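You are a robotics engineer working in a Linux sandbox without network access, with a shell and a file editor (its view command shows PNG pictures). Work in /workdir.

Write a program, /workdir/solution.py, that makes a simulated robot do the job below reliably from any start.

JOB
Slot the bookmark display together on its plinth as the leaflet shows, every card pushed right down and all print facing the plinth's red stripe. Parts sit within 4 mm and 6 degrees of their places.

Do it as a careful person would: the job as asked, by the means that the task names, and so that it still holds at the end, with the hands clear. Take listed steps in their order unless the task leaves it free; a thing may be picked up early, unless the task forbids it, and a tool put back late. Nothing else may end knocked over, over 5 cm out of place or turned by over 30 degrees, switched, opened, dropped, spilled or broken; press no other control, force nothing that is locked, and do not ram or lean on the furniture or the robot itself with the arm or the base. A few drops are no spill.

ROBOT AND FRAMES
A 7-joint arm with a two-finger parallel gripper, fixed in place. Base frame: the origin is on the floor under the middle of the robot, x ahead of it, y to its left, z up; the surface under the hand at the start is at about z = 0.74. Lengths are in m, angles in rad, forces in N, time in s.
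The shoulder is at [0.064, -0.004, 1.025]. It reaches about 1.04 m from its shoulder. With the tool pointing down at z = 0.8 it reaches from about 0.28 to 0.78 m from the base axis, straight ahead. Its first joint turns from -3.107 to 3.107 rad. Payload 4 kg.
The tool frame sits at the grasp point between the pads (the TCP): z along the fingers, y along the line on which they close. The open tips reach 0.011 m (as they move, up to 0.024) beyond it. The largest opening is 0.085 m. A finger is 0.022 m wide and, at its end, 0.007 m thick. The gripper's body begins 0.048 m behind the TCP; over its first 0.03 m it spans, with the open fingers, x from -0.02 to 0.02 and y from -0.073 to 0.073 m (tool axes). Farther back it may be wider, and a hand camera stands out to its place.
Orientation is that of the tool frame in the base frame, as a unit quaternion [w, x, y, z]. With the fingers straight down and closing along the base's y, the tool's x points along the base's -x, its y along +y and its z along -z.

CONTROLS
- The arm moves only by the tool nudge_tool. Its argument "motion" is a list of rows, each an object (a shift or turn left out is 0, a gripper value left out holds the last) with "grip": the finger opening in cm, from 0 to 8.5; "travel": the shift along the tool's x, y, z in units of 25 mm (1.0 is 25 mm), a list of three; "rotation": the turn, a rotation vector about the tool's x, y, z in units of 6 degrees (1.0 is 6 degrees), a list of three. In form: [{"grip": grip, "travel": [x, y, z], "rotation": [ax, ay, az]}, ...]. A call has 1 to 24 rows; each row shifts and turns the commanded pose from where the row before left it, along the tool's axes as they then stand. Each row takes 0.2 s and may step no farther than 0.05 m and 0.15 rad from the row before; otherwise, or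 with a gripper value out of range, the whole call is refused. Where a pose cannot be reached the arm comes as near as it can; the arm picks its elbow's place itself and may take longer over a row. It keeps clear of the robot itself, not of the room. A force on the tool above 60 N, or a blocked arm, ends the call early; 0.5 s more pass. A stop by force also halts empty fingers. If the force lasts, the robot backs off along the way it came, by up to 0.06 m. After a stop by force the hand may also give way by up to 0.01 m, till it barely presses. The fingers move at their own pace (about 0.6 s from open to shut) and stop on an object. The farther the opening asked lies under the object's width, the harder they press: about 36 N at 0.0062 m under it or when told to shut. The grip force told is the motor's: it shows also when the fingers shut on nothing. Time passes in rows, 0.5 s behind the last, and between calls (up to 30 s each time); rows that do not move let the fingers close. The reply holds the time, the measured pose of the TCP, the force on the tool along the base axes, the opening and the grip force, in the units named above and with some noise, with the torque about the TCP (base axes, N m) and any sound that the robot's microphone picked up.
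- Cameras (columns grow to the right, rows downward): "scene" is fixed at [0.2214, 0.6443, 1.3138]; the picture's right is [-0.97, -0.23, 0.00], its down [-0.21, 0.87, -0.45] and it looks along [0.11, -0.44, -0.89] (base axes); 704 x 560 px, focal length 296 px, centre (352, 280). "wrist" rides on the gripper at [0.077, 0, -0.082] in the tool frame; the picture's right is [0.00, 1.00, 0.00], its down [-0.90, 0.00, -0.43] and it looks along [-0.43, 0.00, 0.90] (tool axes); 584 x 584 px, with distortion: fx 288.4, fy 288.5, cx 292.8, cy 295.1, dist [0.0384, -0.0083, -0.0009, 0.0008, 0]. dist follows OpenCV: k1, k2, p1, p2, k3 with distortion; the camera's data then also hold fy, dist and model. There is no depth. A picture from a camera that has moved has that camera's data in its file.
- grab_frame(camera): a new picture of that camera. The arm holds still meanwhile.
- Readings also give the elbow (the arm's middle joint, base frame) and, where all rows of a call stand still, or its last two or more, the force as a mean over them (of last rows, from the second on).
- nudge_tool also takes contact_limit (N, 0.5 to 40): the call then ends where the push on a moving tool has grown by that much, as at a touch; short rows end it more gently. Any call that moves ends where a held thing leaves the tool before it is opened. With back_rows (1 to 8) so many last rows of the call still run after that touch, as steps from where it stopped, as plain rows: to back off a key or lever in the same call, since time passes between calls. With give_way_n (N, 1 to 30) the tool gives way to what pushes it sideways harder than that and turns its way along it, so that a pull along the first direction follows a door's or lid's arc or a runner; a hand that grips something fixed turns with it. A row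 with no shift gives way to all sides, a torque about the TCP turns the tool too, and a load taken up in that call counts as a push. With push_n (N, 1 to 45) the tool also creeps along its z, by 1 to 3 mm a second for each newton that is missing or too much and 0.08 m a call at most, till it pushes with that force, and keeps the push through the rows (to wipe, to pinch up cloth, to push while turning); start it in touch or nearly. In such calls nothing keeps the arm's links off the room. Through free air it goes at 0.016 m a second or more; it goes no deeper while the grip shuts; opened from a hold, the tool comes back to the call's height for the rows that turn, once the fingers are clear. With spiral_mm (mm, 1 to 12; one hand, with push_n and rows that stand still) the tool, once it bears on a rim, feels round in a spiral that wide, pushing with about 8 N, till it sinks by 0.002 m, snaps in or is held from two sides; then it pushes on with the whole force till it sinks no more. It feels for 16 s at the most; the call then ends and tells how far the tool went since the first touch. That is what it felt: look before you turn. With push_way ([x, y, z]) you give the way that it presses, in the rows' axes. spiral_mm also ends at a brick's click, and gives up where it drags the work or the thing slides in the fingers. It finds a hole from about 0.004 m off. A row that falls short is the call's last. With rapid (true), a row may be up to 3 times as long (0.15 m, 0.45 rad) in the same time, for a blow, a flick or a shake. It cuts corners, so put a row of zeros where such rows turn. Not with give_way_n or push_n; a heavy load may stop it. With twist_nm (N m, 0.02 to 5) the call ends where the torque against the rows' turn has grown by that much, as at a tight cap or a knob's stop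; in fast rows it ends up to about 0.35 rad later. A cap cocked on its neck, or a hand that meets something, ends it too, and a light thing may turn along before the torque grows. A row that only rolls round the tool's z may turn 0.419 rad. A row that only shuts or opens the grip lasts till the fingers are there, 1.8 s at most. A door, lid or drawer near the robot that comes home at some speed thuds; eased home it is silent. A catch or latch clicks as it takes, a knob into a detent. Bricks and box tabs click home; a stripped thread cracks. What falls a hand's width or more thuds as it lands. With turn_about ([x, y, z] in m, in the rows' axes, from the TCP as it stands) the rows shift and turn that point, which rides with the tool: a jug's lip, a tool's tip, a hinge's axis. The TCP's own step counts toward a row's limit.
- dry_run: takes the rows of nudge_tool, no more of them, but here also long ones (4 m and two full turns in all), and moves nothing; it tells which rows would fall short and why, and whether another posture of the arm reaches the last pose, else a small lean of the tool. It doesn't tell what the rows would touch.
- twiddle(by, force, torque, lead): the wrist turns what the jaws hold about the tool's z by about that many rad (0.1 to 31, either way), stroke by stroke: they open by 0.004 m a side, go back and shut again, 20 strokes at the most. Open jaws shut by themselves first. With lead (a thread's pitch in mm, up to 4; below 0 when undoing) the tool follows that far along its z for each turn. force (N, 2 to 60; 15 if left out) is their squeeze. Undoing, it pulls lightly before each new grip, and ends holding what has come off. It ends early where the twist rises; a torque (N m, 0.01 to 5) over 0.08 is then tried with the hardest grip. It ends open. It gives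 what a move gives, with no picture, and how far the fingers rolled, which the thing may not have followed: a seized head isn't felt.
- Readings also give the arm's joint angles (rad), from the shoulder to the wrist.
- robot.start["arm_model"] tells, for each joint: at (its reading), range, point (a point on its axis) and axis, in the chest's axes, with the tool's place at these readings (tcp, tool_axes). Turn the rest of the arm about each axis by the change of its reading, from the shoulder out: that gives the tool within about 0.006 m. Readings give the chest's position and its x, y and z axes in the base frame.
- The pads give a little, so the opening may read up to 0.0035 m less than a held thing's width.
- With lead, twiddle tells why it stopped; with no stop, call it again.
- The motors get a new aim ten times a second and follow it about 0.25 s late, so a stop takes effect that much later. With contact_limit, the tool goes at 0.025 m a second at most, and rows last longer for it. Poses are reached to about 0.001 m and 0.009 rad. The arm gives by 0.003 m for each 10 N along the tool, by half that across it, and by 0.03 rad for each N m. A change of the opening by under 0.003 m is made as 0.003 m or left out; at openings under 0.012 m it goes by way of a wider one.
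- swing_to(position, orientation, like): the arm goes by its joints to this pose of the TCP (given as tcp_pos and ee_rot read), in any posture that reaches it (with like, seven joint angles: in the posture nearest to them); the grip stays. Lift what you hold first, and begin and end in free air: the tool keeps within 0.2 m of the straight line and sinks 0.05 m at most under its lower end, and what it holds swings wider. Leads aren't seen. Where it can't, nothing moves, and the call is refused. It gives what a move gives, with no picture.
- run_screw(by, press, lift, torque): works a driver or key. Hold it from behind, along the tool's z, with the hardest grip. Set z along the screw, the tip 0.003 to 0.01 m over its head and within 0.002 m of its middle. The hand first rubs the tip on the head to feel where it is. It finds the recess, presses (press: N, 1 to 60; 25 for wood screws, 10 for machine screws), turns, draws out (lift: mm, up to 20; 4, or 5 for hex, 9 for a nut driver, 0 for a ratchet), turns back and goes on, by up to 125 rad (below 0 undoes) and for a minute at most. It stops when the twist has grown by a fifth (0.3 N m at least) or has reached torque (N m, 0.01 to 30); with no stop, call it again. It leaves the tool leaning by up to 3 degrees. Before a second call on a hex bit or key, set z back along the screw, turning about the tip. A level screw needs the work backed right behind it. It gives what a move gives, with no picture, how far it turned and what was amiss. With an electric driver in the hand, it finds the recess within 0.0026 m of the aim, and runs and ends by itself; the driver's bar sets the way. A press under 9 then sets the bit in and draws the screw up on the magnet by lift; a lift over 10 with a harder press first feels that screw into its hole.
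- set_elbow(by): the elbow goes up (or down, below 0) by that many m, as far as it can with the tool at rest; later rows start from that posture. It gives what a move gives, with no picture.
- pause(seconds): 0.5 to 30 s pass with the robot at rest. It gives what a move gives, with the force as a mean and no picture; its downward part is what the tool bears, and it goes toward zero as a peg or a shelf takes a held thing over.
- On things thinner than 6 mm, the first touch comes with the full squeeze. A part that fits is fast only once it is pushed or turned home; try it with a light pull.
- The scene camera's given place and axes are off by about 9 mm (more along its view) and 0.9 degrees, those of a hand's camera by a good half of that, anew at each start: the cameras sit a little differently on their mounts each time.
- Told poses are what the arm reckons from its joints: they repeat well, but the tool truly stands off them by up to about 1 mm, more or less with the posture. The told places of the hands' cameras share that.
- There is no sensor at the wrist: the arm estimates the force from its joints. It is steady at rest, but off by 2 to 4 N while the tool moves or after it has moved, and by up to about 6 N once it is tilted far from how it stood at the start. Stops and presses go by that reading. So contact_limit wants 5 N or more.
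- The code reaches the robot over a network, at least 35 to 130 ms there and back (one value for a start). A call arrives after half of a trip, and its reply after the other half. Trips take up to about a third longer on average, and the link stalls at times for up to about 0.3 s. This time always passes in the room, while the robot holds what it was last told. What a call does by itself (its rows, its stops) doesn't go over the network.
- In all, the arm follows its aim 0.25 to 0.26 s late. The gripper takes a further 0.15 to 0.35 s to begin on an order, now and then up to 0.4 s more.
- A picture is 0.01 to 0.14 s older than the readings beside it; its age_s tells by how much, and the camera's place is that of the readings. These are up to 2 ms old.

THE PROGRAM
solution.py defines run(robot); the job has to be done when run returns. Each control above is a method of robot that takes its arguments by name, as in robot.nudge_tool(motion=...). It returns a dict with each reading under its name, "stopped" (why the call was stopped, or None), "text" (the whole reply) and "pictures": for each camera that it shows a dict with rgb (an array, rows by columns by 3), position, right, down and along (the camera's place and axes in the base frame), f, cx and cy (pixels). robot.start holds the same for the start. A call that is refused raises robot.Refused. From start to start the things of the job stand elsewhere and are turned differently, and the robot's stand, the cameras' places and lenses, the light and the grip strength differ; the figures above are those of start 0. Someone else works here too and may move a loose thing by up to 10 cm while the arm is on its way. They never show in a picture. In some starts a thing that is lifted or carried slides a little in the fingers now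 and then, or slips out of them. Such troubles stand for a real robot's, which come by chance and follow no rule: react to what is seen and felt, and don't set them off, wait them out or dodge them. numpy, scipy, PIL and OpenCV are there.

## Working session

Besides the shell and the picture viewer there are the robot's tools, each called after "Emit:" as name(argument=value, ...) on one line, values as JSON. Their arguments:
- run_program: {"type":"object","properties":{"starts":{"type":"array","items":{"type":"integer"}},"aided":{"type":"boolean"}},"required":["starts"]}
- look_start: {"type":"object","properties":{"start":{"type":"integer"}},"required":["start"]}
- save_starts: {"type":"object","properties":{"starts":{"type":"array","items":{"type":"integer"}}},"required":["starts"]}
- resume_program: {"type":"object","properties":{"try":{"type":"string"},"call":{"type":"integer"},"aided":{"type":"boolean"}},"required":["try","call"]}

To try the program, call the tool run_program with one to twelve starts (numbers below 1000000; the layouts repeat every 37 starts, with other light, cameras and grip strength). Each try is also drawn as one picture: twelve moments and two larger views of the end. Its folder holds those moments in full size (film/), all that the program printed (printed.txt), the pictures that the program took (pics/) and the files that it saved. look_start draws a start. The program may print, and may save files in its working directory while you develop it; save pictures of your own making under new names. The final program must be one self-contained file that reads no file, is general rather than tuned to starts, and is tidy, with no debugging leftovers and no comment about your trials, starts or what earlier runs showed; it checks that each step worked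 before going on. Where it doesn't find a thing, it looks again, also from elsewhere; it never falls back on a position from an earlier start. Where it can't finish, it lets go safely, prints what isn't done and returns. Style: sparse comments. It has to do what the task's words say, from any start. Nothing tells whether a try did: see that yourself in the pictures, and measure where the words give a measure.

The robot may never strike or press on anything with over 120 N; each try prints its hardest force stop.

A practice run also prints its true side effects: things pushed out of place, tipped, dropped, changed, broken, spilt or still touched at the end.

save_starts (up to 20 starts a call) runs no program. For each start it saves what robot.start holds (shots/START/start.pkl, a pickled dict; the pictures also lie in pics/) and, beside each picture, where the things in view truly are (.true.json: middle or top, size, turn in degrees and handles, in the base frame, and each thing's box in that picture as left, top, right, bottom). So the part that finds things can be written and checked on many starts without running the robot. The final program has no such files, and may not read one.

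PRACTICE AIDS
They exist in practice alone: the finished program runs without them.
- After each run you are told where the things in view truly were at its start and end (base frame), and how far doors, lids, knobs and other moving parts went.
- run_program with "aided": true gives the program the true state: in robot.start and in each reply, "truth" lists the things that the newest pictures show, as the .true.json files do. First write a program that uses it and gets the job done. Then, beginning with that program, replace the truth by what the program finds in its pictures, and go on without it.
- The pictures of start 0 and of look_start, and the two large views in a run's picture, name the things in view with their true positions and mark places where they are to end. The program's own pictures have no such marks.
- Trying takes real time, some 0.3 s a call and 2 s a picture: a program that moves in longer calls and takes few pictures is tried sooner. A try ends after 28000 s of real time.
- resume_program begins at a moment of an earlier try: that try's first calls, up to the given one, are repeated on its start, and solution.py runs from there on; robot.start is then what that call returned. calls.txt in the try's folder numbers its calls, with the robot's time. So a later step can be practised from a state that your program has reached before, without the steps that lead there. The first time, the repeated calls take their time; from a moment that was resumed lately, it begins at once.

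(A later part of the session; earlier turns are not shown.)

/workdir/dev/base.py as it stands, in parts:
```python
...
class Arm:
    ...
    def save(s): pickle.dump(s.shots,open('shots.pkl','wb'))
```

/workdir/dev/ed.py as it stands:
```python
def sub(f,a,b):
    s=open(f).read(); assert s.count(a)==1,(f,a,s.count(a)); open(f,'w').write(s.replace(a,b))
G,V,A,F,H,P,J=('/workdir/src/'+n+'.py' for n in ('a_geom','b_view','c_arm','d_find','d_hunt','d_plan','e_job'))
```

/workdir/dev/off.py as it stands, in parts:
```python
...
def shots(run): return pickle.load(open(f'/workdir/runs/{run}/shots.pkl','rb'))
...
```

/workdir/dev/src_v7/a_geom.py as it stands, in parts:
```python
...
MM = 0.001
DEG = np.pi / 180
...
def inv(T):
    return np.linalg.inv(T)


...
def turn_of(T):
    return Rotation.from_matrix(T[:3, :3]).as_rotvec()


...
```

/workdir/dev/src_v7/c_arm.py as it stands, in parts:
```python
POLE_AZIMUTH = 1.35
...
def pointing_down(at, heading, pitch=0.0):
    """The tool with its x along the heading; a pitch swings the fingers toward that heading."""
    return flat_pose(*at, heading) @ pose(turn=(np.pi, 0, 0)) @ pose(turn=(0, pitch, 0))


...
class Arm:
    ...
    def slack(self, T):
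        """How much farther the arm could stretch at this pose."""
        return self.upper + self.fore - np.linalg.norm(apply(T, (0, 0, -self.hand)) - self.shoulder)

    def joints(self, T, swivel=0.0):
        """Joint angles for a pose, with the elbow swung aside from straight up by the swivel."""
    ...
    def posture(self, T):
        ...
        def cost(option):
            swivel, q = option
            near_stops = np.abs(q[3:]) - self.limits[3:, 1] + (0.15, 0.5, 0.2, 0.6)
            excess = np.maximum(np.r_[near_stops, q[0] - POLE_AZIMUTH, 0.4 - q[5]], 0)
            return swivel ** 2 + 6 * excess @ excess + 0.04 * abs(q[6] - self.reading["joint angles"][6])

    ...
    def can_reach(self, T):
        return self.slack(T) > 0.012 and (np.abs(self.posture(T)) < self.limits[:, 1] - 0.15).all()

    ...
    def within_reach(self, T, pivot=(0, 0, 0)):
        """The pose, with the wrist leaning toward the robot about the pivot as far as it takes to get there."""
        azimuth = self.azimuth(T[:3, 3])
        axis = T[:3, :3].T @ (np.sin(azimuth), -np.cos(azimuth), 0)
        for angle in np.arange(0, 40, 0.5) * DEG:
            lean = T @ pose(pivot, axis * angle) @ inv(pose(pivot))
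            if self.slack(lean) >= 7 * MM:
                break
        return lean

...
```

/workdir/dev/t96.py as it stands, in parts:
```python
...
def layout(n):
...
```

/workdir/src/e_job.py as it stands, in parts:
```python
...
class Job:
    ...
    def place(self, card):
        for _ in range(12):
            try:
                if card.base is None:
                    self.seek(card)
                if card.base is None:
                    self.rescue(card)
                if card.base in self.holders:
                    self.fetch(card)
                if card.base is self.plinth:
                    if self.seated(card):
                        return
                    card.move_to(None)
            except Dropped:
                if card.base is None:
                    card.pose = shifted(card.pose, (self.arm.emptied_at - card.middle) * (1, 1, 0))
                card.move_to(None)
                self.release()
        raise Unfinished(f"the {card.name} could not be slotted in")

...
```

View /workdir/v/m.png

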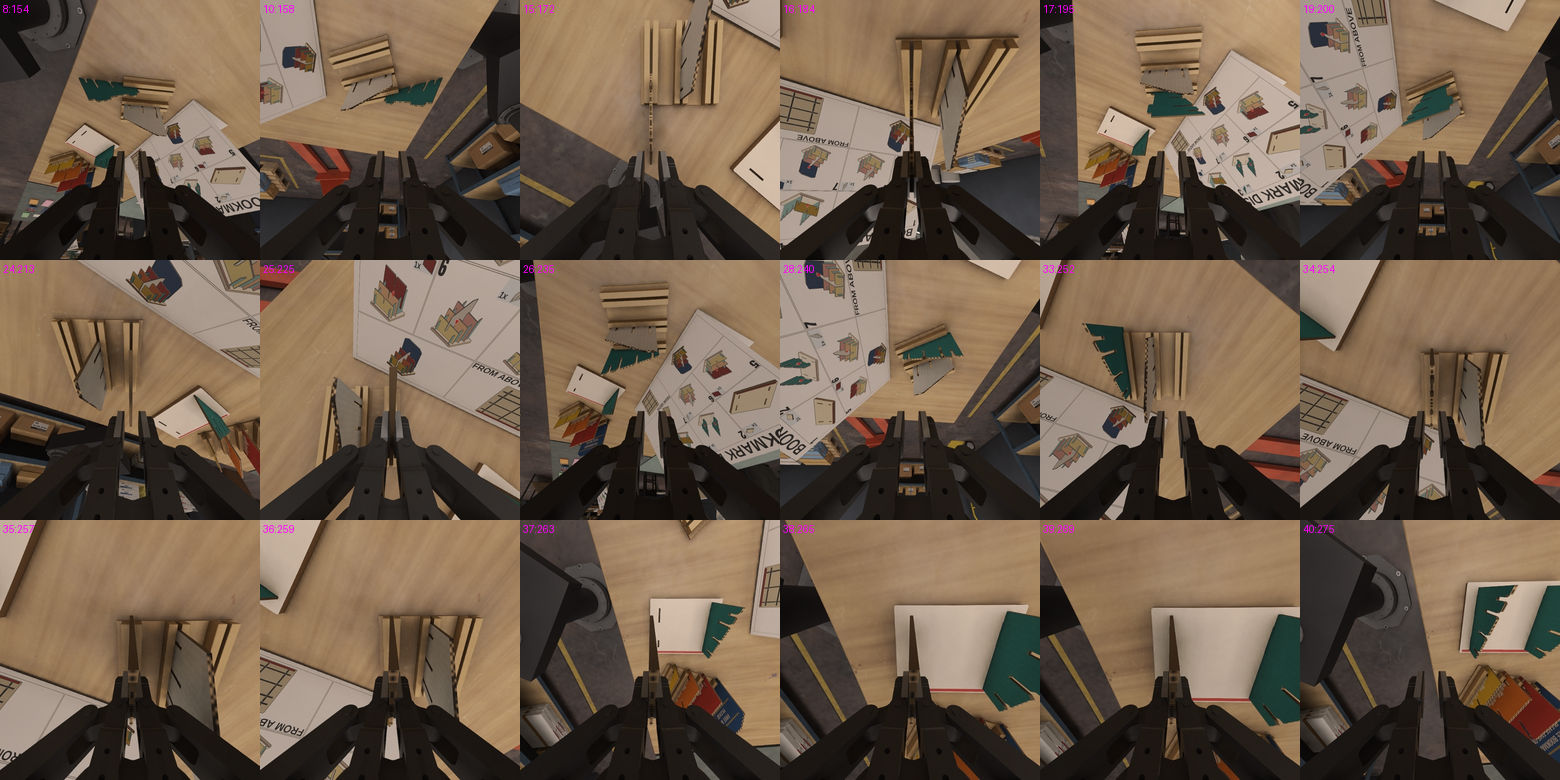

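```bash
cd /workdir && grep -n -B8 -A16 "call 85" runs/105_start99/log.txt | cut -c1-260; python3 - <<'E'
import glob
from PIL import Image, ImageDraw
rows=[]
for r in ('104_start90','104_start95'):
    fs=sorted(glob.glob(f'runs/{r}/pics/*_wrist.png')); calls=''.join(l.split()[3][0] for l in open(f'runs/{r}/calls.txt'))
    import re
    for m in re.finditer(r'(sg){7,}',calls):
        i=calls[:m.start()].count('g')-1
        print(r,m.start(),i); rows.append([(r,j,fs[j]) for j in (i-3,i-2,i-1,i,i+2,i+8)])
s=260;W=Image.new('RGB',(6*s,len(rows)*s))
for y,row in enumerate(rows):
    for x,(r,j,f) in enumerate(row):
        im=Image.open(f).convert('RGB').resize((s,s),Image.LANCZOS); ImageDraw.Draw(im).text((3,3),f"{r[-2:]}:{j}",fill=(255,0,255)); W.paste(im,(x*s,y*s))
W.save('v/m.png')
E
```

```text
104_start90 41 13
104_start90 96 27
104_start90 218 64
104_start95 183 59
```

View /workdir/v/m.png

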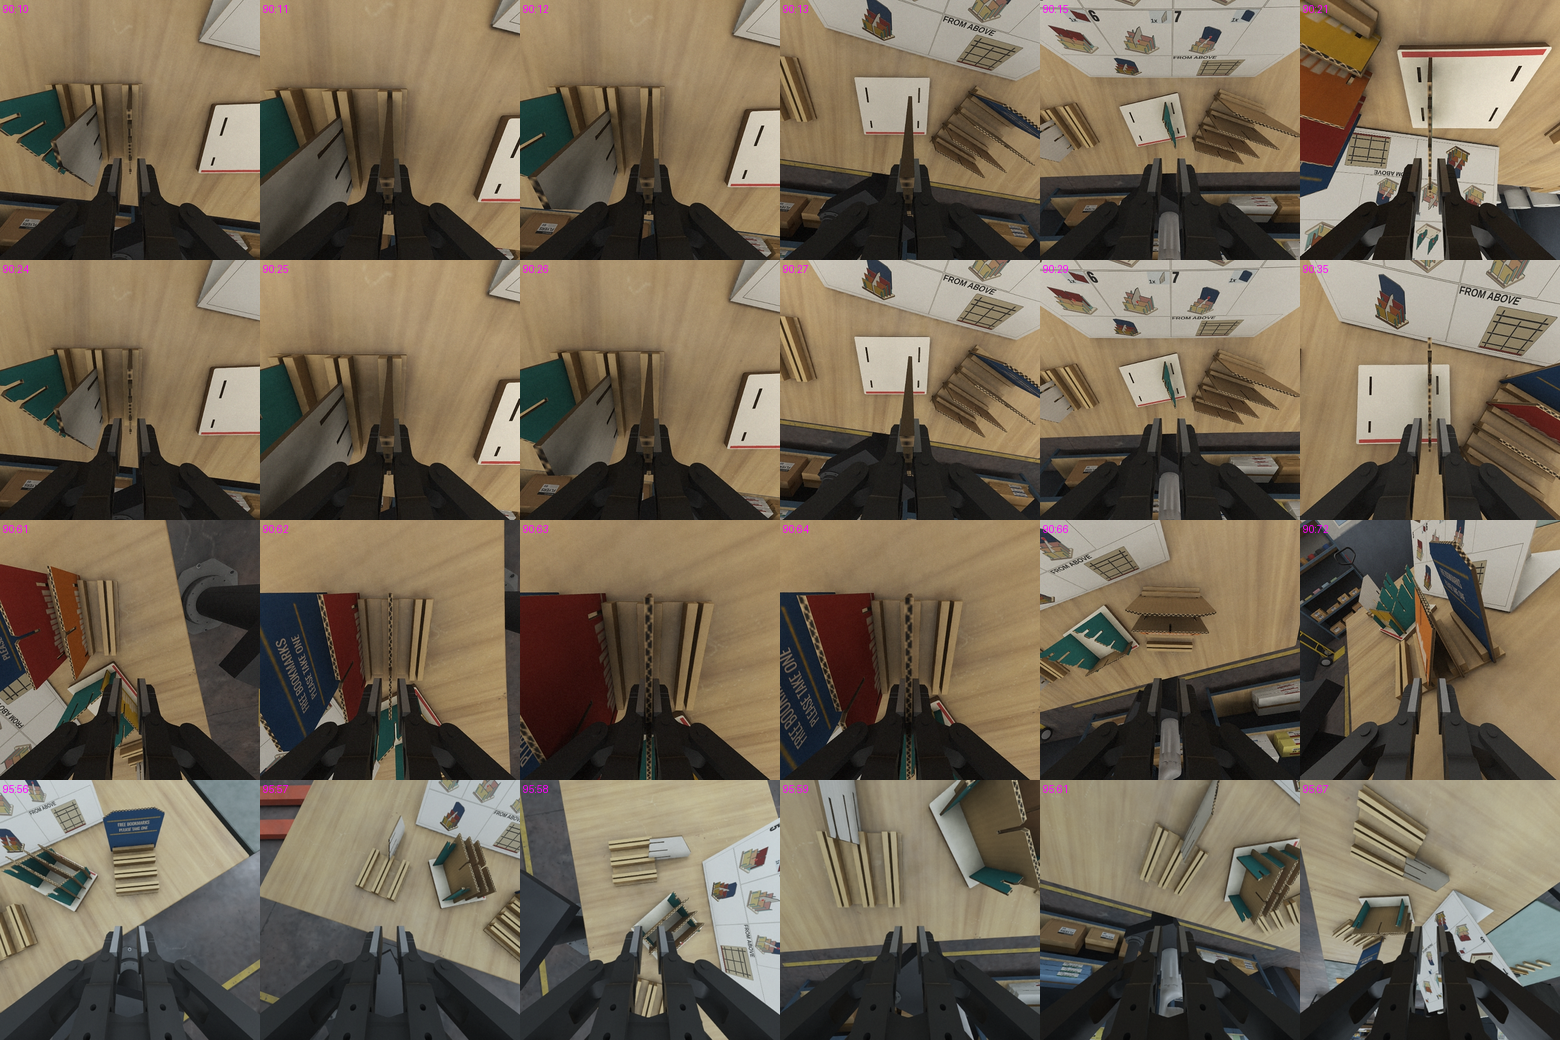

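```bash
cd /workdir && awk '/^\[25\]/,/^\[27\]/' runs/105_start99/log.txt | cut -c1-330; grep -n "stop" dev/dbg.py | head
```

```text
[25] rescue<place t=488.1 call=78
    fit side 1 1.00 74 [-0.1 -0.6  0.1  0.2 -0.1 -0.1] 
-- stand
    nudge_tool 4 None tcp [0.3385, 0.5032, 1.0724] F [-0.8, 0.0, 0.2] o 0.0038 STOP None ['joint angles: [1.108, 0.904, 0.087, 0.372, -0.005, 2.051, 0.251]', 'out of reach, approached as far as the arm can: row 4 (row 4: joint 6 at its end (1 is at the shoulder); short by 0.009 m and 0.0 rad)']
    swing like [0.93, 0.19, -0.0, 1.77, -0.45, 0.56, 0.67] got [0.88, 0.2, -0.05, 1.77, -0.44, 0.56, 0.68]
[26] watch<sight<insert t=509.6 call=89
    fit groove 4 0.88 392 [ 0.6  1.  -0.4 -0.   0.  -0.1] 
  sight -> True
    nudge_tool 11 6 tcp [0.3353, 0.4902, 0.8824] F [1.8, 2.4, 0.6] o 0.0038 STOP stopped in row 2: the force on the tool changed by as much as was asked; the commanded pos 
    gap 34.9 F [1.8 2.4 0.6]
    nudge_tool 8 6 tcp [0.3341, 0.4879, 0.8606] F [-0.9, -1.2, 4.7] o 0.0038 STOP stopped in row 3: the force on the tool changed by as much as was asked; the commanded pos 
    gap 12.7 F [-0.9 -1.2  4.7]
  wiggle -> True
  insert -> True
  stand side card 2 calls 84-96 21s base None 
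  rescue side card 2 calls 74-96 63s base None 
-- seek
    swing like [1.36, 0.75, -0.0, 0.84, 0.35, 1.6, 1.47] got [1.34, 0.74, -0.04, 0.84, 0.38, 1.6, 1.46]
[27] look_round<seek<place t=527.0 call=99
106:            elif _n != 'dry_run' and (r['stopped'] or 'out of reach' in r['text']):
107:                log('   ', _n, len(kw.get('motion', [])), kw.get('contact_limit'), 'tcp', r['tcp_pos'], 'F', r['wrist_force'], 'o', r['opening'], 'STOP', str(r['stopped'])[:90], [l for l in r['text'].split('\n') if 'reach' in l or 'joint angles' in l] if 'out of reach' in r['text'] else '')
108:                if 'out of reach' in r['text'] or (r['stopped'] and not kw.get('contact_limit') and 'left the tool' not in r['stopped'] and not kw.get('push_n')): print('  stop', callers()[:3], str(r['stopped'])[:60], 'call', LAST['calls'])
```

```bash
cd /workdir && python3 - <<'E'
exec(open('dev/ed.py').read())
sub(J,'''        for _ in range(12):
            try:''','''        for _ in range(16):
            try:''')
E
printf '\nSALT, CHOICE = 77, [0, 0, 1, 1, 1, 2]\n' > /tmp/salt.py; ./mk /tmp/salt.py dev/inject.py; python3 -c "import solution"
```

```text
(no output)
```

Emit:
run_program(starts=[25,9,22,24,31,36,27,6,35,21])

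```text
start 25: the program ran to its end; ended at 546 s after 192 calls; force stops 0; side effects: none; picture: runs/106_start25/film.png
truly, at the start (base frame, m): display plinth middle [0.447, 0.286, 0.746], turned 34.0 degrees; yellow tier card middle [0.519, 0.115, 0.781], turned -75.0 degrees; orange tier card middle [0.566, 0.127, 0.793], turned -75.0 degrees; red tier card middle [0.612, 0.139, 0.804], turned -75.0 degrees; header card middle [0.659, 0.152, 0.818], turned -75.0 degrees; side card middle [0.337, 0.5, 0.809], turned -15.0 degrees; side card middle [0.231, 0.529, 0.809], turned -15.0 degrees; divider card middle [0.281, 0.505, 0.813], turned -15.0 degrees; grooved card holder middle [0.589, 0.133, 0.753], turned -75.0 degrees
truly, at the end (base frame, m): display plinth middle [0.446, 0.287, 0.746], turned 32.0 degrees; yellow tier card middle [0.519, 0.115, 0.781], turned -75.0 degrees; orange tier card middle [0.566, 0.127, 0.793], turned -75.0 degrees; red tier card middle [0.612, 0.139, 0.804], turned -75.0 degrees; header card middle [0.659, 0.152, 0.818], turned -75.0 degrees; side card middle [0.498, 0.32, 0.804], turned 32.0 degrees; side card middle [0.393, 0.255, 0.804], turned 32.0 degrees; divider card middle [0.286, 0.519, 0.813], turned -14.0 degrees; grooved card holder middle [0.589, 0.133, 0.753], turned -75.0 degrees; grooved card holder middle [0.288, 0.527, 0.753], turned 76.0 degrees
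DROP side card 2 ['carry', 'fetch', 'place'] t 128.2 [0.3742, 0.2439, 0.9988] call 61
  plan none 8s
  slide side card 2 calls 77-85 52s base None 
  plan none 5s
  slide side card 2 calls 100-108 48s base None 
  plan cost 5.1 open 0.022 pitch 24 at [ 65.4  -7.1 108.8] 4s
  stand side card 2 calls 133-151 45s base None 
Not done: (test ends here) recovered. Still to slot in: side card 2, yellow tier, orange tier, red tier, divider, header.
t 546.1 calls 192

start 9: the program ran to its end; ended at 573 s after 229 calls; force stops 0; side effects: none; picture: runs/106_start9/film.png
truly, at the start (base frame, m): display plinth middle [0.312, 0.345, 0.746], turned 61.0 degrees; yellow tier card middle [0.475, 0.216, 0.781], turned -42.0 degrees; orange tier card middle [0.507, 0.252, 0.793], turned -42.0 degrees; red tier card middle [0.538, 0.287, 0.804], turned -42.0 degrees; header card middle [0.57, 0.323, 0.818], turned -42.0 degrees; side card middle [0.25, 0.563, 0.809], turned -18.0 degrees; side card middle [0.146, 0.598, 0.809], turned -18.0 degrees; divider card middle [0.195, 0.571, 0.813], turned -18.0 degrees; grooved card holder middle [0.523, 0.269, 0.753], turned -42.0 degrees; bookmark display leaflet middle [0.562, 0.561, 0.873], turned -49.0 degrees
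truly, at the end (base frame, m): display plinth middle [0.31, 0.345, 0.746], turned 61.0 degrees; yellow tier card middle [0.475, 0.216, 0.781], turned -42.0 degrees; orange tier card middle [0.507, 0.252, 0.793], turned -42.0 degrees; red tier card middle [0.538, 0.287, 0.804], turned -42.0 degrees; header card middle [0.57, 0.323, 0.818], turned -42.0 degrees; side card middle [0.341, 0.399, 0.804], turned 60.0 degrees; side card middle [0.28, 0.292, 0.804], turned 61.0 degrees; divider card middle [0.192, 0.573, 0.813], turned -20.0 degrees; grooved card holder middle [0.523, 0.269, 0.753], turned -42.0 degrees
DROP side card 2 ['carry', 'fetch', 'place'] t 127.9 [0.2168, 0.499, 0.9985] call 60
  plan cost 4.1 open 0.021 pitch -24 at [-28.3   6.4  67.6] 6s
DROP side card 2 ['watch', 'sight', 'insert'] t 253.3 [0.2409, 0.5417, 0.865] call 100
  stand side card 2 calls 92-100 25s base None 
  plan cost 11.1 open 0.036 pitch 52 at [ 40.5 -15.7  99.7] 6s
  stand side card 2 calls 127-139 23s base 1 
  no locate side card 2 call 159
  plan cost 0.1 open 0.013 pitch 0 at [ 1.9  0.  75.8] 2s
  stand side card 2 calls 190-202 19s base 1 
Not done: (test ends here) recovered. Still to slot in: side card 2, yellow tier, orange tier, red tier, divider, header.
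t 572.8 calls 227

start 22: the program ran to its end; ended at 359 s after 144 calls; force stops 0; side effects: none; picture: runs/106_start22/film.png
truly, at the start (base frame, m): display plinth middle [0.385, 0.293, 0.746], turned -49.0 degrees; yellow tier card middle [0.545, 0.126, 0.781], turned -51.0 degrees; orange tier card middle [0.582, 0.156, 0.793], turned -51.0 degrees; red tier card middle [0.619, 0.187, 0.804], turned -51.0 degrees; header card middle [0.656, 0.217, 0.818], turned -51.0 degrees; side card middle [0.232, 0.381, 0.809], turned -31.0 degrees; side card middle [0.139, 0.438, 0.809], turned -31.0 degrees; divider card middle [0.18, 0.401, 0.813], turned -31.0 degrees; grooved card holder middle [0.185, 0.409, 0.753], turned 59.0 degrees
truly, at the end (base frame, m): display plinth middle [0.385, 0.293, 0.746], turned -49.0 degrees; yellow tier card middle [0.545, 0.126, 0.781], turned -51.0 degrees; orange tier card middle [0.582, 0.156, 0.793], turned -51.0 degrees; red tier card middle [0.619, 0.187, 0.804], turned -51.0 degrees; header card middle [0.656, 0.217, 0.818], turned -51.0 degrees; side card middle [0.426, 0.245, 0.804], turned -49.0 degrees; side card middle [0.137, 0.436, 0.809], turned -31.0 degrees; divider card middle [0.18, 0.401, 0.813], turned -31.0 degrees; grooved card holder middle [0.185, 0.409, 0.753], turned 59.0 degrees; bookmark display leaflet middle [0.621, 0.509, 0.873], turned -57.0 degrees; grooved card holder middle [0.6, 0.171, 0.753], turned -51.0 degrees
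DROP side card 1 ['carry', 'fetch', 'place'] t 87.0 [0.2555, 0.3821, 0.9979] call 37
  plan cost 7.5 open 0.022 pitch -42 at [-59.5  11.9  53.6] 9s
  stop ['stand', 'rescue', 'place'] None call 69
  stand side card 1 calls 63-80 31s base None 
  plan cost 0.3 open 0.013 pitch 0 at [ 9.3  0.  80.1] 8s
  stand side card 1 calls 105-117 26s base 1 
Not done: (test ends here) recovered. Still to slot in: side card 1, side card 2, yellow tier, orange tier, red tier, divider, header.
t 358.9 calls 142

start 24: the program ran to its end; ended at 539 s after 200 calls; force stops 0; side effects: none; picture: runs/106_start24/film.png
truly, at the start (base frame, m): display plinth middle [0.389, 0.327, 0.746], turned -144.0 degrees; yellow tier card middle [0.481, 0.12, 0.781], turned -72.0 degrees; orange tier card middle [0.527, 0.135, 0.793], turned -72.0 degrees; red tier card middle [0.572, 0.15, 0.804], turned -72.0 degrees; header card middle [0.618, 0.164, 0.818], turned -72.0 degrees; side card middle [0.26, 0.382, 0.809], turned -44.0 degrees; side card middle [0.181, 0.459, 0.809], turned -44.0 degrees; divider card middle [0.213, 0.413, 0.813], turned -44.0 degrees; grooved card holder middle [0.549, 0.142, 0.753], turned -72.0 degrees
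truly, at the end (base frame, m): display plinth middle [0.389, 0.328, 0.746], turned -146.0 degrees; yellow tier card middle [0.481, 0.12, 0.781], turned -72.0 degrees; orange tier card middle [0.527, 0.135, 0.793], turned -72.0 degrees; red tier card middle [0.572, 0.15, 0.804], turned -72.0 degrees; side card middle [0.338, 0.293, 0.804], turned -146.0 degrees; side card middle [0.44, 0.363, 0.804], turned -146.0 degrees; divider card middle [0.215, 0.412, 0.813], turned -46.0 degrees; grooved card holder middle [0.222, 0.419, 0.753], turned 44.0 degrees; bookmark display leaflet middle [0.628, 0.518, 0.873], turned -58.0 degrees; grooved card holder middle [0.549, 0.142, 0.753], turned -72.0 degrees
DROP side card 2 ['carry', 'fetch', 'place'] t 130.1 [0.4612, 0.3656, 0.9981] call 61
  plan none 4s
  slide side card 2 calls 77-89 58s base None 
  plan cost 7.1 open 0.017 pitch -42 at [-73.9  13.7  38. ] 8s
  stand side card 2 calls 114-126 20s base None 
  plan cost 0.7 open 0.013 pitch 0 at [-44.8   0.   51.2] 8s
  stand side card 2 calls 151-161 21s base None 
Not done: (test ends here) recovered. Still to slot in: side card 2, yellow tier, orange tier, red tier, divider, header.
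t 539.4 calls 200

start 31: the program ran to its end; ended at 321 s after 132 calls; force stops 0; side effects: none; picture: runs/106_start31/film.png
truly, at the start (base frame, m): display plinth middle [0.375, 0.348, 0.746], turned 130.0 degrees; yellow tier card middle [0.453, 0.163, 0.781], turned -61.0 degrees; orange tier card middle [0.495, 0.187, 0.793], turned -61.0 degrees; red tier card middle [0.537, 0.21, 0.804], turned -61.0 degrees; header card middle [0.579, 0.233, 0.818], turned -61.0 degrees; side card middle [0.274, 0.517, 0.809], turned -31.0 degrees; side card middle [0.18, 0.574, 0.809], turned -31.0 degrees; divider card middle [0.222, 0.537, 0.813], turned -31.0 degrees; grooved card holder middle [0.516, 0.198, 0.753], turned -61.0 degrees
truly, at the end (base frame, m): display plinth middle [0.374, 0.349, 0.746], turned 130.0 degrees; yellow tier card middle [0.453, 0.163, 0.781], turned -61.0 degrees; orange tier card middle [0.495, 0.187, 0.793], turned -61.0 degrees; red tier card middle [0.537, 0.21, 0.804], turned -61.0 degrees; header card middle [0.579, 0.233, 0.818], turned -61.0 degrees; side card middle [0.334, 0.397, 0.804], turned 130.0 degrees; side card middle [0.18, 0.574, 0.809], turned -31.0 degrees; divider card middle [0.222, 0.537, 0.813], turned -31.0 degrees; grooved card holder middle [0.516, 0.198, 0.753], turned -61.0 degrees; bookmark display leaflet middle [0.638, 0.509, 0.873], turned -35.0 degrees; grooved card holder middle [0.227, 0.546, 0.753], turned 59.0 degrees
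DROP side card 1 ['carry', 'fetch', 'place'] t 89.2 [0.3164, 0.4516, 0.9978] call 37
  plan cost 7.3 open 0.023 pitch -42 at [-42.4  15.7  65.5] 4s
  stop ['stand', 'rescue', 'place'] None call 64
  stand side card 1 calls 63-77 32s base None 
  no lift side card 1 call 105
Not done: (test ends here) recovered. Still to slot in: side card 1, side card 2, yellow tier, orange tier, red tier, divider, header.
t 321.2 calls 131

start 36: the program ran to its end; ended at 1156 s after 424 calls; force stops 0; side effects: none; picture: runs/106_start36/film.png
truly, at the start (base frame, m): display plinth middle [0.328, 0.411, 0.746], turned -40.0 degrees; yellow tier card middle [0.421, 0.147, 0.781], turned -53.0 degrees; orange tier card middle [0.459, 0.176, 0.793], turned -53.0 degrees; red tier card middle [0.498, 0.205, 0.804], turned -53.0 degrees; header card middle [0.536, 0.234, 0.818], turned -53.0 degrees; side card middle [0.218, 0.541, 0.809], turned -26.0 degrees; side card middle [0.119, 0.589, 0.809], turned -26.0 degrees; divider card middle [0.164, 0.556, 0.813], turned -26.0 degrees; grooved card holder middle [0.169, 0.565, 0.753], turned 64.0 degrees
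truly, at the end (base frame, m): display plinth middle [0.273, 0.403, 0.746], turned -40.0 degrees; yellow tier card middle [0.421, 0.147, 0.781], turned -53.0 degrees; orange tier card middle [0.459, 0.176, 0.793], turned -53.0 degrees; red tier card middle [0.498, 0.205, 0.804], turned -53.0 degrees; header card middle [0.536, 0.234, 0.818], turned -53.0 degrees; side card middle [0.321, 0.363, 0.804], turned -39.0 degrees; side card middle [0.226, 0.443, 0.804], turned -40.0 degrees; divider card middle [0.166, 0.559, 0.813], turned -26.0 degrees; grooved card holder middle [0.17, 0.568, 0.753], turned 64.0 degrees; grooved card holder middle [0.479, 0.191, 0.753], turned -53.0 degrees
DROP side card 2 ['carry', 'fetch', 'place'] t 120.7 [0.2692, 0.4701, 0.9975] call 61
  plan none 6s
  slide side card 2 calls 83-91 29s base None 
  stop ['look_round', 'seek', 'place'] None call 99
  plan none 2s
  slide side card 2 calls 110-126 63s base None 
  plan cost 6.9 open 0.032 pitch -52 at [-55.3  14.6  -4.6] 5s
  stop ['rescue', 'place', 'place_once'] None call 148
  plan cost 6.9 open 0.032 pitch -52 at [-55.3  14.6  -4.6] 5s
  stop ['rescue', 'place', 'place_once'] None call 172
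  plan cost 8.9 open 0.032 pitch -52 at [-55.3  14.6  -4.6] 5s
  stop ['rescue', 'place', 'place_once'] None call 193
  plan cost 8.9 open 0.032 pitch -52 at [-55.3  14.6  -4.6] 5s
  stop ['rescue', 'place', 'place_once'] None call 217
  plan cost 8.5 open 0.023 pitch -33 at [-57.2  11.4 -11.5] 5s
  stand side card 2 calls 241-250 17s base None 
  plan cost 0.1 open 0.013 pitch 0 at [52.6  0.  -1. ] 8s
  stand side card 2 calls 275-287 27s base None 
  plan cost 0.4 open 0.013 pitch 0 at [58.8  0.   9.4] 13s
  stand side card 2 calls 316-328 28s base None 
  plan cost 0.3 open 0.013 pitch 0 at [58.8  0.  46.6] 4s
  stand side card 2 calls 353-363 18s base None 
Not done: (test ends here) recovered. Still to slot in: side card 2, yellow tier, orange tier, red tier, divider, header.
t 1155.5 calls 403

start 27: the program ran to its end; ended at 855 s after 322 calls; force stops 0; side effects: none; picture: runs/106_start27/film.png
truly, at the start (base frame, m): display plinth middle [0.488, 0.399, 0.746], turned -34.0 degrees; yellow tier card middle [0.597, 0.24, 0.781], turned -61.0 degrees; orange tier card middle [0.639, 0.264, 0.793], turned -61.0 degrees; red tier card middle [0.681, 0.287, 0.804], turned -61.0 degrees; header card middle [0.723, 0.31, 0.818], turned -61.0 degrees; side card middle [0.333, 0.564, 0.809], turned -18.0 degrees; side card middle [0.228, 0.597, 0.809], turned -18.0 degrees; divider card middle [0.277, 0.571, 0.813], turned -18.0 degrees; grooved card holder middle [0.28, 0.58, 0.753], turned 72.0 degrees
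truly, at the end (base frame, m): display plinth middle [0.487, 0.399, 0.746], turned -34.0 degrees; yellow tier card middle [0.46, 0.359, 0.787], turned -34.0 degrees; orange tier card middle [0.64, 0.263, 0.793], turned -61.0 degrees; red tier card middle [0.682, 0.286, 0.804], turned -61.0 degrees; header card middle [0.724, 0.309, 0.818], turned -61.0 degrees; side card middle [0.539, 0.364, 0.804], turned -34.0 degrees; side card middle [0.436, 0.433, 0.804], turned -34.0 degrees; divider card middle [0.276, 0.571, 0.813], turned -18.0 degrees; grooved card holder middle [0.66, 0.275, 0.753], turned -61.0 degrees; grooved card holder middle [0.28, 0.58, 0.753], turned 72.0 degrees
DROP yellow tier ['carry', 'fetch', 'place'] t 162.5 [0.4719, 0.3748, 0.9724] call 85
  plan none 7s
  slide yellow tier calls 102-110 53s base None 
  stop ['look_round', 'seek', 'place'] None call 118
  plan cost 13.3 open 0.025 pitch 52 at [ 68.9 -17.   73.3] 5s
  plan none 2s
  slide yellow tier calls 154-162 41s base None 
  stop ['look_round', 'seek', 'place'] None call 170
  plan none 7s
  slide yellow tier calls 181-193 52s base None 
  plan cost 8.0 open 0.015 pitch 24 at [ 66.9  -9.7 -12. ] 14s
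  stand yellow tier calls 218-234 33s base None 
  plan cost 0.6 open 0.013 pitch 0 at [27.3  0.  64.3] 3s
  stand yellow tier calls 259-275 32s base None 
Not done: (test ends here) recovered. Still to slot in: yellow tier, orange tier, red tier, divider, header.
t 855.1 calls 314

start 6: the program ran to its end; ended at 340 s after 137 calls; force stops 0; side effects: none; picture: runs/106_start6/film.png
truly, at the start (base frame, m): display plinth middle [0.386, 0.363, 0.746], turned -178.0 degrees; yellow tier card middle [0.492, 0.091, 0.781], turned -38.0 degrees; orange tier card middle [0.522, 0.129, 0.793], turned -38.0 degrees; red tier card middle [0.551, 0.166, 0.804], turned -38.0 degrees; header card middle [0.581, 0.204, 0.818], turned -38.0 degrees; side card middle [0.256, 0.489, 0.809], turned -23.0 degrees; side card middle [0.155, 0.533, 0.809], turned -23.0 degrees; divider card middle [0.202, 0.502, 0.813], turned -23.0 degrees; grooved card holder middle [0.206, 0.511, 0.753], turned 67.0 degrees
truly, at the end (base frame, m): display plinth middle [0.387, 0.362, 0.746], turned -178.0 degrees; yellow tier card middle [0.492, 0.091, 0.781], turned -38.0 degrees; orange tier card middle [0.522, 0.129, 0.793], turned -38.0 degrees; red tier card middle [0.551, 0.166, 0.804], turned -38.0 degrees; header card middle [0.581, 0.204, 0.818], turned -38.0 degrees; side card middle [0.325, 0.359, 0.804], turned -178.0 degrees; side card middle [0.16, 0.536, 0.809], turned -25.0 degrees; divider card middle [0.206, 0.504, 0.813], turned -25.0 degrees; grooved card holder middle [0.21, 0.513, 0.753], turned 65.0 degrees
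DROP side card 1 ['carry', 'fetch', 'place'] t 86.5 [0.3383, 0.3672, 0.9983] call 37
  plan cost 0.1 open 0.013 pitch 0 at [ 1.9  0.  75.8] 3s
  stand side card 1 calls 93-105 24s base 1 
Not done: (test ends here) recovered. Still to slot in: side card 1, side card 2, yellow tier, orange tier, red tier, divider, header.
t 339.5 calls 131

start 35: the program ran to its end; ended at 306 s after 133 calls; force stops 0; side effects: none; picture: runs/106_start35/film.png
truly, at the start (base frame, m): display plinth middle [0.419, 0.408, 0.746], turned 165.0 degrees; yellow tier card middle [0.548, 0.149, 0.781], turned -36.0 degrees; orange tier card middle [0.577, 0.188, 0.793], turned -36.0 degrees; red tier card middle [0.605, 0.227, 0.804], turned -36.0 degrees; header card middle [0.633, 0.266, 0.818], turned -36.0 degrees; side card middle [0.245, 0.46, 0.809], turned -45.0 degrees; side card middle [0.166, 0.537, 0.809], turned -45.0 degrees; divider card middle [0.199, 0.491, 0.813], turned -45.0 degrees; grooved card holder middle [0.591, 0.207, 0.753], turned -36.0 degrees; bookmark display leaflet middle [0.687, 0.537, 0.873], turned -39.0 degrees; grooved card holder middle [0.206, 0.499, 0.753], turned 45.0 degrees
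truly, at the end (base frame, m): display plinth middle [0.414, 0.409, 0.746], turned 157.0 degrees; yellow tier card middle [0.548, 0.149, 0.781], turned -36.0 degrees; orange tier card middle [0.577, 0.188, 0.793], turned -36.0 degrees; red tier card middle [0.605, 0.227, 0.804], turned -36.0 degrees; header card middle [0.633, 0.266, 0.818], turned -36.0 degrees; side card middle [0.358, 0.434, 0.804], turned 157.0 degrees; side card middle [0.471, 0.385, 0.804], turned 157.0 degrees; divider card middle [0.204, 0.497, 0.813], turned -46.0 degrees; grooved card holder middle [0.211, 0.503, 0.753], turned 44.0 degrees; bookmark display leaflet middle [0.687, 0.537, 0.873], turned -39.0 degrees; grooved card holder middle [0.591, 0.207, 0.753], turned -36.0 degrees
DROP side card 2 ['carry', 'fetch', 'place'] t 129.1 [0.2997, 0.5103, 0.9977] call 61
  plan cost 4.0 open 0.021 pitch -24 at [-50.7   6.4  55.4] 2s
  stand side card 2 calls 87-103 36s base 1 
  feel side card 2
Not done: (test ends here) recovered. Still to slot in: side card 2, yellow tier, orange tier, red tier, divider, header.
t 305.5 calls 132

start 21: the program ran to its end; ended at 977 s after 367 calls; force stops 0; side effects: none; picture: runs/106_start21/film.png
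truly, at the start (base frame, m): display plinth middle [0.46, 0.324, 0.746], turned 73.0 degrees; yellow tier card middle [0.493, 0.083, 0.781], turned -72.0 degrees; orange tier card middle [0.538, 0.098, 0.793], turned -72.0 degrees; red tier card middle [0.584, 0.113, 0.804], turned -72.0 degrees; header card middle [0.629, 0.128, 0.818], turned -72.0 degrees; side card middle [0.289, 0.407, 0.809], turned -50.0 degrees; side card middle [0.218, 0.491, 0.809], turned -50.0 degrees; divider card middle [0.246, 0.442, 0.813], turned -50.0 degrees; grooved card holder middle [0.254, 0.449, 0.753], turned 40.0 degrees
truly, at the end (base frame, m): display plinth middle [0.458, 0.325, 0.746], turned 75.0 degrees; yellow tier card middle [0.493, 0.083, 0.781], turned -72.0 degrees; orange tier card middle [0.538, 0.098, 0.793], turned -72.0 degrees; red tier card middle [0.584, 0.113, 0.804], turned -72.0 degrees; header card middle [0.629, 0.128, 0.818], turned -72.0 degrees; side card middle [0.474, 0.386, 0.804], turned 75.0 degrees; side card middle [0.215, 0.488, 0.809], turned -47.0 degrees; divider card middle [0.246, 0.442, 0.813], turned -47.0 degrees; bookmark display leaflet middle [0.655, 0.476, 0.873], turned -49.0 degrees; grooved card holder middle [0.561, 0.106, 0.753], turned -72.0 degrees; grooved card holder middle [0.254, 0.449, 0.753], turned 43.0 degrees
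DROP side card 1 ['carry', 'fetch', 'place'] t 88.0 [0.4642, 0.3649, 0.9989] call 37
  plan cost 8.6 open 0.029 pitch -52 at [-66.2  18.2   6.7] 4s
  no wiggle side card 1 call 83
  stand side card 1 calls 63-96 83s base None 
  plan cost 0.7 open 0.013 pitch 0 at [-44.8   0.   51.2] 9s
  stop ['rescue', 'place', 'place_once'] None call 117
  stop ['look_round', 'seek', 'place'] None call 124
  plan cost 0.9 open 0.013 pitch 0 at [-4.9  0.  73. ] 4s
  stop ['rescue', 'place', 'place_once'] None call 141
  plan cost 2.7 open 0.013 pitch 0 at [-44.8   0.   51.2] 8s
  stop ['rescue', 'place', 'place_once'] None call 160
  stop ['look_round', 'seek', 'place'] None call 167
  plan cost 2.7 open 0.013 pitch 0 at [-44.8   0.   51.2] 5s
  stop ['rescue', 'place', 'place_once'] None call 184
  stop ['look_round', 'seek', 'place'] None call 191
  plan cost 4.7 open 0.013 pitch 0 at [-44.8   0.   51.2] 12s
  stop ['rescue', 'place', 'place_once'] None call 208
  plan cost 4.7 open 0.013 pitch 0 at [-44.8   0.   51.2] 7s
  stop ['rescue', 'place', 'place_once'] None call 228
  plan cost 0.3 open 0.013 pitch 0 at [-58.8   0.    9.4] 7s
  stand side card 1 calls 252-266 32s base None 
  plan cost 0.7 open 0.013 pitch 0 at [-44.8   0.   51.2] 5s
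  stand side card 1 calls 291-301 22s base None 
  stop ['look_round', 'seek', 'place'] None call 309
Not done: (test ends here) recovered. Still to slot in: side card 1, side card 2, yellow tier, orange tier, red tier, divider, header.
t 977.3 calls 345
```

```bash
cd /workdir && for n in 21 36; do echo == $n; grep -B1 "out of reach" runs/106_start$n/log.txt | grep -v '^--' | sed 's/out of reach, approached as far as the arm can//; s/(1 is at the shoulder)//' | cut -c1-300; done; python3 - <<'E'
import pickle,numpy as np
S=pickle.load(open('runs/106_start36/shots.pkl','rb')); last=None
for i,s in enumerate(S):
    if s.get('plinth') is None: continue
    p=s['plinth'][:2,3]
    if last is None or np.linalg.norm(p-last)>.004: print(i,s['tag'],s['time'],p.round(3))
    last=p
E
```

```text
== 21
{'position': [0.32235400577603984, 0.4357181921748156, 1.041], 'orientation': [np.float64(0.09591838630212164), np.float64(0.9003624529273085), np.float64(0.3405545608644128), np.float64(-0.2533174048547872)], 'like': [0.9359765998417581, 1.0028847361008055, -0.10932128969689943, 0.3971186071148165,
    nudge_tool 9 None tcp [0.3443, 0.4181, 1.0464] F [3.6, 1.2, 1.5] o 0.014 STOP None ['joint angles: [0.796, 0.866, -0.229, 0.642, -0.059, 2.056, -0.031]', ': row 2 (row 2: joint 6 at its end ; short by 0.005 m and 0.052 rad)']
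{'position': [0.3338806534739999, 0.4748626628796231, 1.04], 'orientation': [np.float64(0.0868762483421534), np.float64(0.8526976768204481), np.float64(0.4926996877794475), np.float64(-0.15035360681087198)], 'like': [1.0478913061944535, 0.9702078934105673, -0.0, 0.38150897464745914, 9.63724250671668
    nudge_tool 4 None tcp [0.326, 0.474, 1.0394] F [1.0, 2.2, 0.5] o 0.014 STOP None ['joint angles: [1.066, 0.906, -0.023, 0.513, 0.045, 2.047, 0.122]', ': row 3 (row 3: joint 6 at its end ; short by 0.004 m and 0.07 rad)']
{'position': [0.3389220116717704, 0.4501347844883658, 1.041], 'orientation': [np.float64(-0.22786873479274544), np.float64(-0.3468011691880345), np.float64(0.9066379965981747), np.float64(-0.07623865081580362)], 'like': [0.8928834593475221, 1.0511251277872402, -0.4241139876264067, 0.2807929323349664
    nudge_tool 8 None tcp [0.3582, 0.4268, 1.0513] F [3.8, 0.0, -0.1] o 0.014 STOP None ['joint angles: [0.757, 0.89, -0.375, 0.583, 0.051, 2.053, 2.595]', ': row 1 (row 1: joint 6 at its end ; short by 0.009 m and 0.087 rad)']
{'position': [0.3224489063386951, 0.4356806553333541, 1.041], 'orientation': [np.float64(-0.2537899461417883), np.float64(-0.34104671876040804), np.float64(0.9000071549413742), np.float64(-0.09625445399793582)], 'like': [0.8794537345787964, 1.018333142983506, -0.435156908469889, 0.3933773175741806, 
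    nudge_tool 9 None tcp [0.3455, 0.4085, 1.0453] F [0.5, 1.3, 2.5] o 0.014 STOP None ['joint angles: [0.728, 0.869, -0.349, 0.675, -0.016, 2.047, 2.513]', ': row 3 (row 3: joint 6 at its end ; short by 0.012 m and 0.105 rad)']
{'position': [0.33386542655128626, 0.47461532641923043, 1.04], 'orientation': [np.float64(0.08686111270456325), np.float64(0.8527472696278958), np.float64(0.49261384931315416), np.float64(-0.1503623513608741)], 'like': [1.0476899781682403, 0.9688302970225182, -0.0, 0.3844436847762105, 1.054244387241
    nudge_tool 4 None tcp [0.3254, 0.4744, 1.0409] F [2.4, 0.7, 1.6] o 0.014 STOP None ['joint angles: [1.077, 0.904, 0.014, 0.51, 0.021, 2.049, 0.124]', ': row 3 (row 3: joint 6 at its end ; short by 0.004 m and 0.07 rad)']
{'position': [0.3225368180591066, 0.43557842595724805, 1.041], 'orientation': [np.float64(0.09538967596213262), np.float64(0.9001471274346802), np.float64(0.34030083868952454), np.float64(-0.2546199086445113)], 'like': [0.9347551229455302, 1.0049680201690163, -0.10920639513522593, 0.3937508586327263
    nudge_tool 9 None tcp [0.3436, 0.4181, 1.0448] F [3.9, 0.6, -0.3] o 0.014 STOP None ['joint angles: [0.798, 0.864, -0.229, 0.651, -0.056, 2.051, -0.024]', ': row 2 (row 2: joint 6 at its end ; short by 0.006 m and 0.07 rad)']
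{'position': [0.3337141682376328, 0.47462041268454724, 1.04], 'orientation': [np.float64(0.08687943945835835), np.float64(0.8526872194692185), np.float64(0.492717785498765), np.float64(-0.15035176289770347)], 'like': [1.0479337546044425, 0.9683906012295499, -0.0, 0.3853799511393655, 1.51073297341701
    nudge_tool 4 None tcp [0.3257, 0.4737, 1.04] F [1.7, 0.7, 0.1] o 0.014 STOP None ['joint angles: [1.065, 0.906, -0.03, 0.508, 0.051, 2.051, 0.113]', ': row 3 (row 3: joint 6 at its end ; short by 0.004 m and 0.07 rad)']
{'position': [0.32259099402264946, 0.43563275155369546, 1.041], 'orientation': [np.float64(-0.2537013873817681), np.float64(-0.3410418506173208), np.float64(0.9000613049021703), np.float64(-0.09599848741454932)], 'like': [0.8789273029913622, 1.0179413651551419, -0.43524630937837033, 0.39409129764932
    nudge_tool 7 None tcp [0.3402, 0.4142, 1.0493] F [2.9, 0.9, 0.8] o 0.014 STOP None ['joint angles: [0.737, 0.869, -0.428, 0.667, 0.063, 2.047, 2.559]', ': row 1 (row 1: joint 6 at its end ; short by 0.009 m and 0.07 rad)']
{'position': [0.32255279570562756, 0.4355665322578381, 1.041], 'orientation': [np.float64(0.09590024007697807), np.float64(0.9004878954259325), np.float64(0.34003439858831613), np.float64(-0.2535770137872026)], 'like': [0.9353663132137489, 1.0032940669118486, -0.10929936964660796, 0.396493318870451,
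    nudge_tool 9 None tcp [0.3437, 0.4188, 1.0471] F [2.3, 0.7, -0.2] o 0.014 STOP None ['joint angles: [0.803, 0.86, -0.22, 0.646, -0.059, 2.051, -0.033]', ': row 2 (row 2: joint 6 at its end ; short by 0.004 m and 0.052 rad)']
{'position': [0.34551808871162726, 0.4827347644553436, 1.04], 'orientation': [np.float64(0.0796551813966363), np.float64(0.8572875171377861), np.float64(0.4891011557569963), np.float64(-0.1396181380536544)], 'like': [1.036924453689342, 1.0101933421531424, -0.0, 0.28662470702827564, 1.629898831553103
    nudge_tool 4 None tcp [0.3318, 0.4857, 1.041] F [2.2, 0.6, 0.2] o 0.014 STOP None ['joint angles: [1.089, 0.923, 0.023, 0.459, 0.035, 2.047, 0.202]', ': row 2 (row 2: joint 6 at its end ; short by 0.005 m and 0.07 rad)']
== 36
{'position': [0.34938671053256765, 0.4919256065236709, 1.04], 'orientation': [np.float64(0.06909085568451147), np.float64(0.8596240007104368), np.float64(0.49160698263118946), np.float64(-0.12081227459005385)], 'like': [1.0389818441820546, 0.9953971080030104, -0.0, 0.305886556036384, 1.1105638206552
    nudge_tool 3 None tcp [0.3346, 0.4927, 1.0437] F [-0.6, 1.4, -1.1] o 0.014 STOP None ['joint angles: [1.07, 0.937, -0.052, 0.417, 0.082, 2.056, 0.159]', ': row 2 (row 2: joint 6 at its end ; short by 0.008 m and 0.105 rad)']
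{'position': [0.08271568635817171, 0.31564831948682104, 1.041], 'orientation': [np.float64(0.20382450839637442), np.float64(0.5934453927725543), np.float64(0.693447232561099), np.float64(0.35413143213693743)], 'like': [-3.05433, 0.27060122318396784, 1.1114898150107528, 2.09140646666014, 0.6485062557
    nudge_tool 7 None tcp [0.0823, 0.3153, 0.9508] F [0.1, 0.6, 0.0] o 0.032 STOP None ['joint angles: [-3.063, 0.887, 1.587, 2.262, -0.101, 0.691, 0.073]', ': row 3 (row 3: joint 1 at its end ; short by 0.016 m and 0.0 rad)']
{'position': [0.08283440651901686, 0.3157122609739652, 1.041], 'orientation': [np.float64(-0.35324419522984246), np.float64(0.694166973949605), np.float64(-0.5928725806377334), np.float64(0.20457970070860793)], 'like': [1.3374092235457986, 0.27072742263046523, -1.1105942433230955, 2.0902619435744216
    nudge_tool 16 None tcp [0.0879, 0.3061, 1.0401] F [1.7, 1.3, -0.2] o 0.032 STOP None ['joint angles: [1.194, 0.536, -1.419, 2.007, 0.941, 1.843, 1.862]', ": row 9 (row 9: the arm would meet the robot's body; short by 0.011 m and 0.122 rad)"]
{'position': [0.08283752470603356, 0.3156876248962295, 1.041], 'orientation': [np.float64(0.20521955631444105), np.float64(0.5924792972291746), np.float64(0.6941831599871471), np.float64(0.3535009992223309)], 'like': [-3.05433, 0.27128969763733995, 1.1078526331264047, 2.0902190799123006, 0.647972578
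    nudge_tool 7 None tcp [0.0826, 0.3151, 0.9511] F [1.2, 0.0, -0.1] o 0.032 STOP None ['joint angles: [-3.063, 0.927, 1.625, 2.262, -0.169, 0.703, 0.159]', ': row 3 (row 3: joint 1 at its end ; short by 0.016 m and 0.0 rad)']
{'position': [0.08270318960215417, 0.3157136934707786, 1.041], 'orientation': [np.float64(-0.3535455677227799), np.float64(0.6940503656402564), np.float64(-0.5926178343441205), np.float64(0.20519191971295636)], 'like': [1.341853732299881, 0.2714613022169648, -1.1069445014768766, 2.0898944443161955, 
    nudge_tool 16 None tcp [0.0876, 0.3062, 1.041] F [1.5, 0.2, 0.4] o 0.032 STOP None ['joint angles: [1.199, 0.536, -1.414, 2.004, 0.939, 1.847, 1.861]', ": row 9 (row 9: the arm would meet the robot's body; short by 0.011 m and 0.122 rad)"]
5 crossview<wide_views<survey 37.5 [0.328 0.412]
39 drag<slide<rescue 309.5 [0.309 0.412]
51 look_round<seek<place 429.3 [0.273 0.401]
```

```bash
cd /workdir && python3 - <<'E'
exec(open('dev/ed.py').read())
sub(A,'''            if self.slack(lean) >= 7 * MM:
''','''            if self.slack(lean) >= 7 * MM and self.joints(lean)[5] < self.limits[5, 1] - 0.04:
''')
sub(A,'near_stops, q[0] - POLE_AZIMUTH,','near_stops, abs(q[0]) - POLE_AZIMUTH,')
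E
grep -n "within_reach" src/*.py | cut -c1-170; cat > /tmp/t.py <<'E'
exec(open('/workdir/dev/t96.py').read().rsplit("if __name__",1)[0])
arm=layout(21).arm
print('lean change (deg) and joint 6, by pitch (fingers outward > 0), radius and height')
for z in (.78,.9,1.04,1.12):
  for r in (.3,.4,.5,.6,.7):
    row=[]
    for p in (-40,-20,0,30,50,70,90):
        T=pointing_down((r,0,z),0,p*DEG); W=arm.within_reach(T)
        row.append(f"{np.degrees(np.linalg.norm(turn_of(inv(T)@W))):3.0f}/{arm.joints(W)[5]:.2f}{'*' if arm.can_reach(T) else ' '}")
    print(z,r,' '.join(row))
E
python3 /tmp/t.py
```

```text
src/c_arm.py:153:        return self.within_reach(shifted(T, (0, 0, max(height - T[2, 3], 0))))
src/c_arm.py:165:        return T[2, 3] >= height or self.move(self.within_reach(T))
src/c_arm.py:167:    def within_reach(self, T, pivot=(0, 0, 0)):
src/c_arm.py:187:        return self.within_reach(pointing_down((x, y, z), azimuth + heading) @ pose(turn=tilt))
src/d_plan.py:273:        return self.arm.within_reach(T @ inv(pose(tip)), tip)
src/e_job.py:248:        above = arm.within_reach(shifted(grasp, 0.065 * card.pose[:3, 2]))
src/e_job.py:291:        return self.arm.within_reach(T, hold.card[:3, 3])
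lean change (deg) and joint 6, by pitch (fingers outward > 0), radius and height
0.78 0.3   0/1.11*   0/0.68*   0/0.16    0/0.89    1/1.31    0/0.63    0/0.19 
0.78 0.4   0/1.36*   0/0.90*   0/0.38*   0/0.78    0/1.92   39/3.14   40/3.14 
0.78 0.5   0/1.65*   0/1.13*   0/0.59*   0/0.42    0/1.37   39/2.80   39/2.86 
0.78 0.6   4/1.99    0/1.41*   0/0.81*   0/0.17*   0/0.94*   0/1.71   39/2.57 
0.78 0.7  24/1.75    4/1.75    0/1.08*   0/0.07*   0/0.64*   0/1.33    0/1.85*
0.9 0.3   0/1.41*   0/1.09*   0/0.73*   0/0.01    0/0.04    0/0.24    0/0.12 
0.9 0.4   0/1.61*   0/1.22*   0/0.80*   0/0.02    0/0.88   39/2.85   40/2.92 
0.9 0.5   0/1.87*   0/1.40*   0/0.92*   0/0.06*   0/0.76    0/1.98   39/2.99 
0.9 0.6  10/1.99    0/1.66*   0/1.09*   0/0.19*   0/0.54*   0/1.40   39/2.65 
0.9 0.7  28/1.85    8/1.85    0/1.34*   0/0.36*   0/0.34*   0/1.07    0/1.72 
1.04 0.3   0/1.81*   0/1.56*   0/1.28*   0/0.81*   0/0.44    0/1.76    0/1.16 
1.04 0.4   0/1.97    0/1.63*   0/1.27*   0/0.64*   0/0.10    0/0.67    0/1.74 
1.04 0.5  10/2.00    0/1.78*   0/1.33*   0/0.59*   0/0.01*   0/0.89   39/3.02 
1.04 0.6  22/2.00    2/2.00    0/1.48*   0/0.63*   0/0.00*   0/0.78    0/1.68 
1.04 0.7  38/1.90   18/1.90    0/1.79*   0/0.74*   0/0.09*   0/0.63*   0/1.37 
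1.12 0.3   5/2.00    0/1.81*   0/1.54*   0/1.08*   0/0.73*  11/1.99    0/1.88 
1.12 0.4  12/2.00    0/1.88*   0/1.52*   0/0.93*   0/0.46*   0/0.16    0/0.94 
1.12 0.5  21/2.00    2/2.00    0/1.58*   0/0.87*   0/0.32*   0/0.39    0/1.48 
1.12 0.6  32/2.00   12/2.00    0/1.74*   0/0.89*   0/0.28*   0/0.42*   0/1.28 
1.12 0.7  39/2.12   26/1.87    6/1.87    0/0.98*   0/0.33*   0/0.36*   0/1.10 
```

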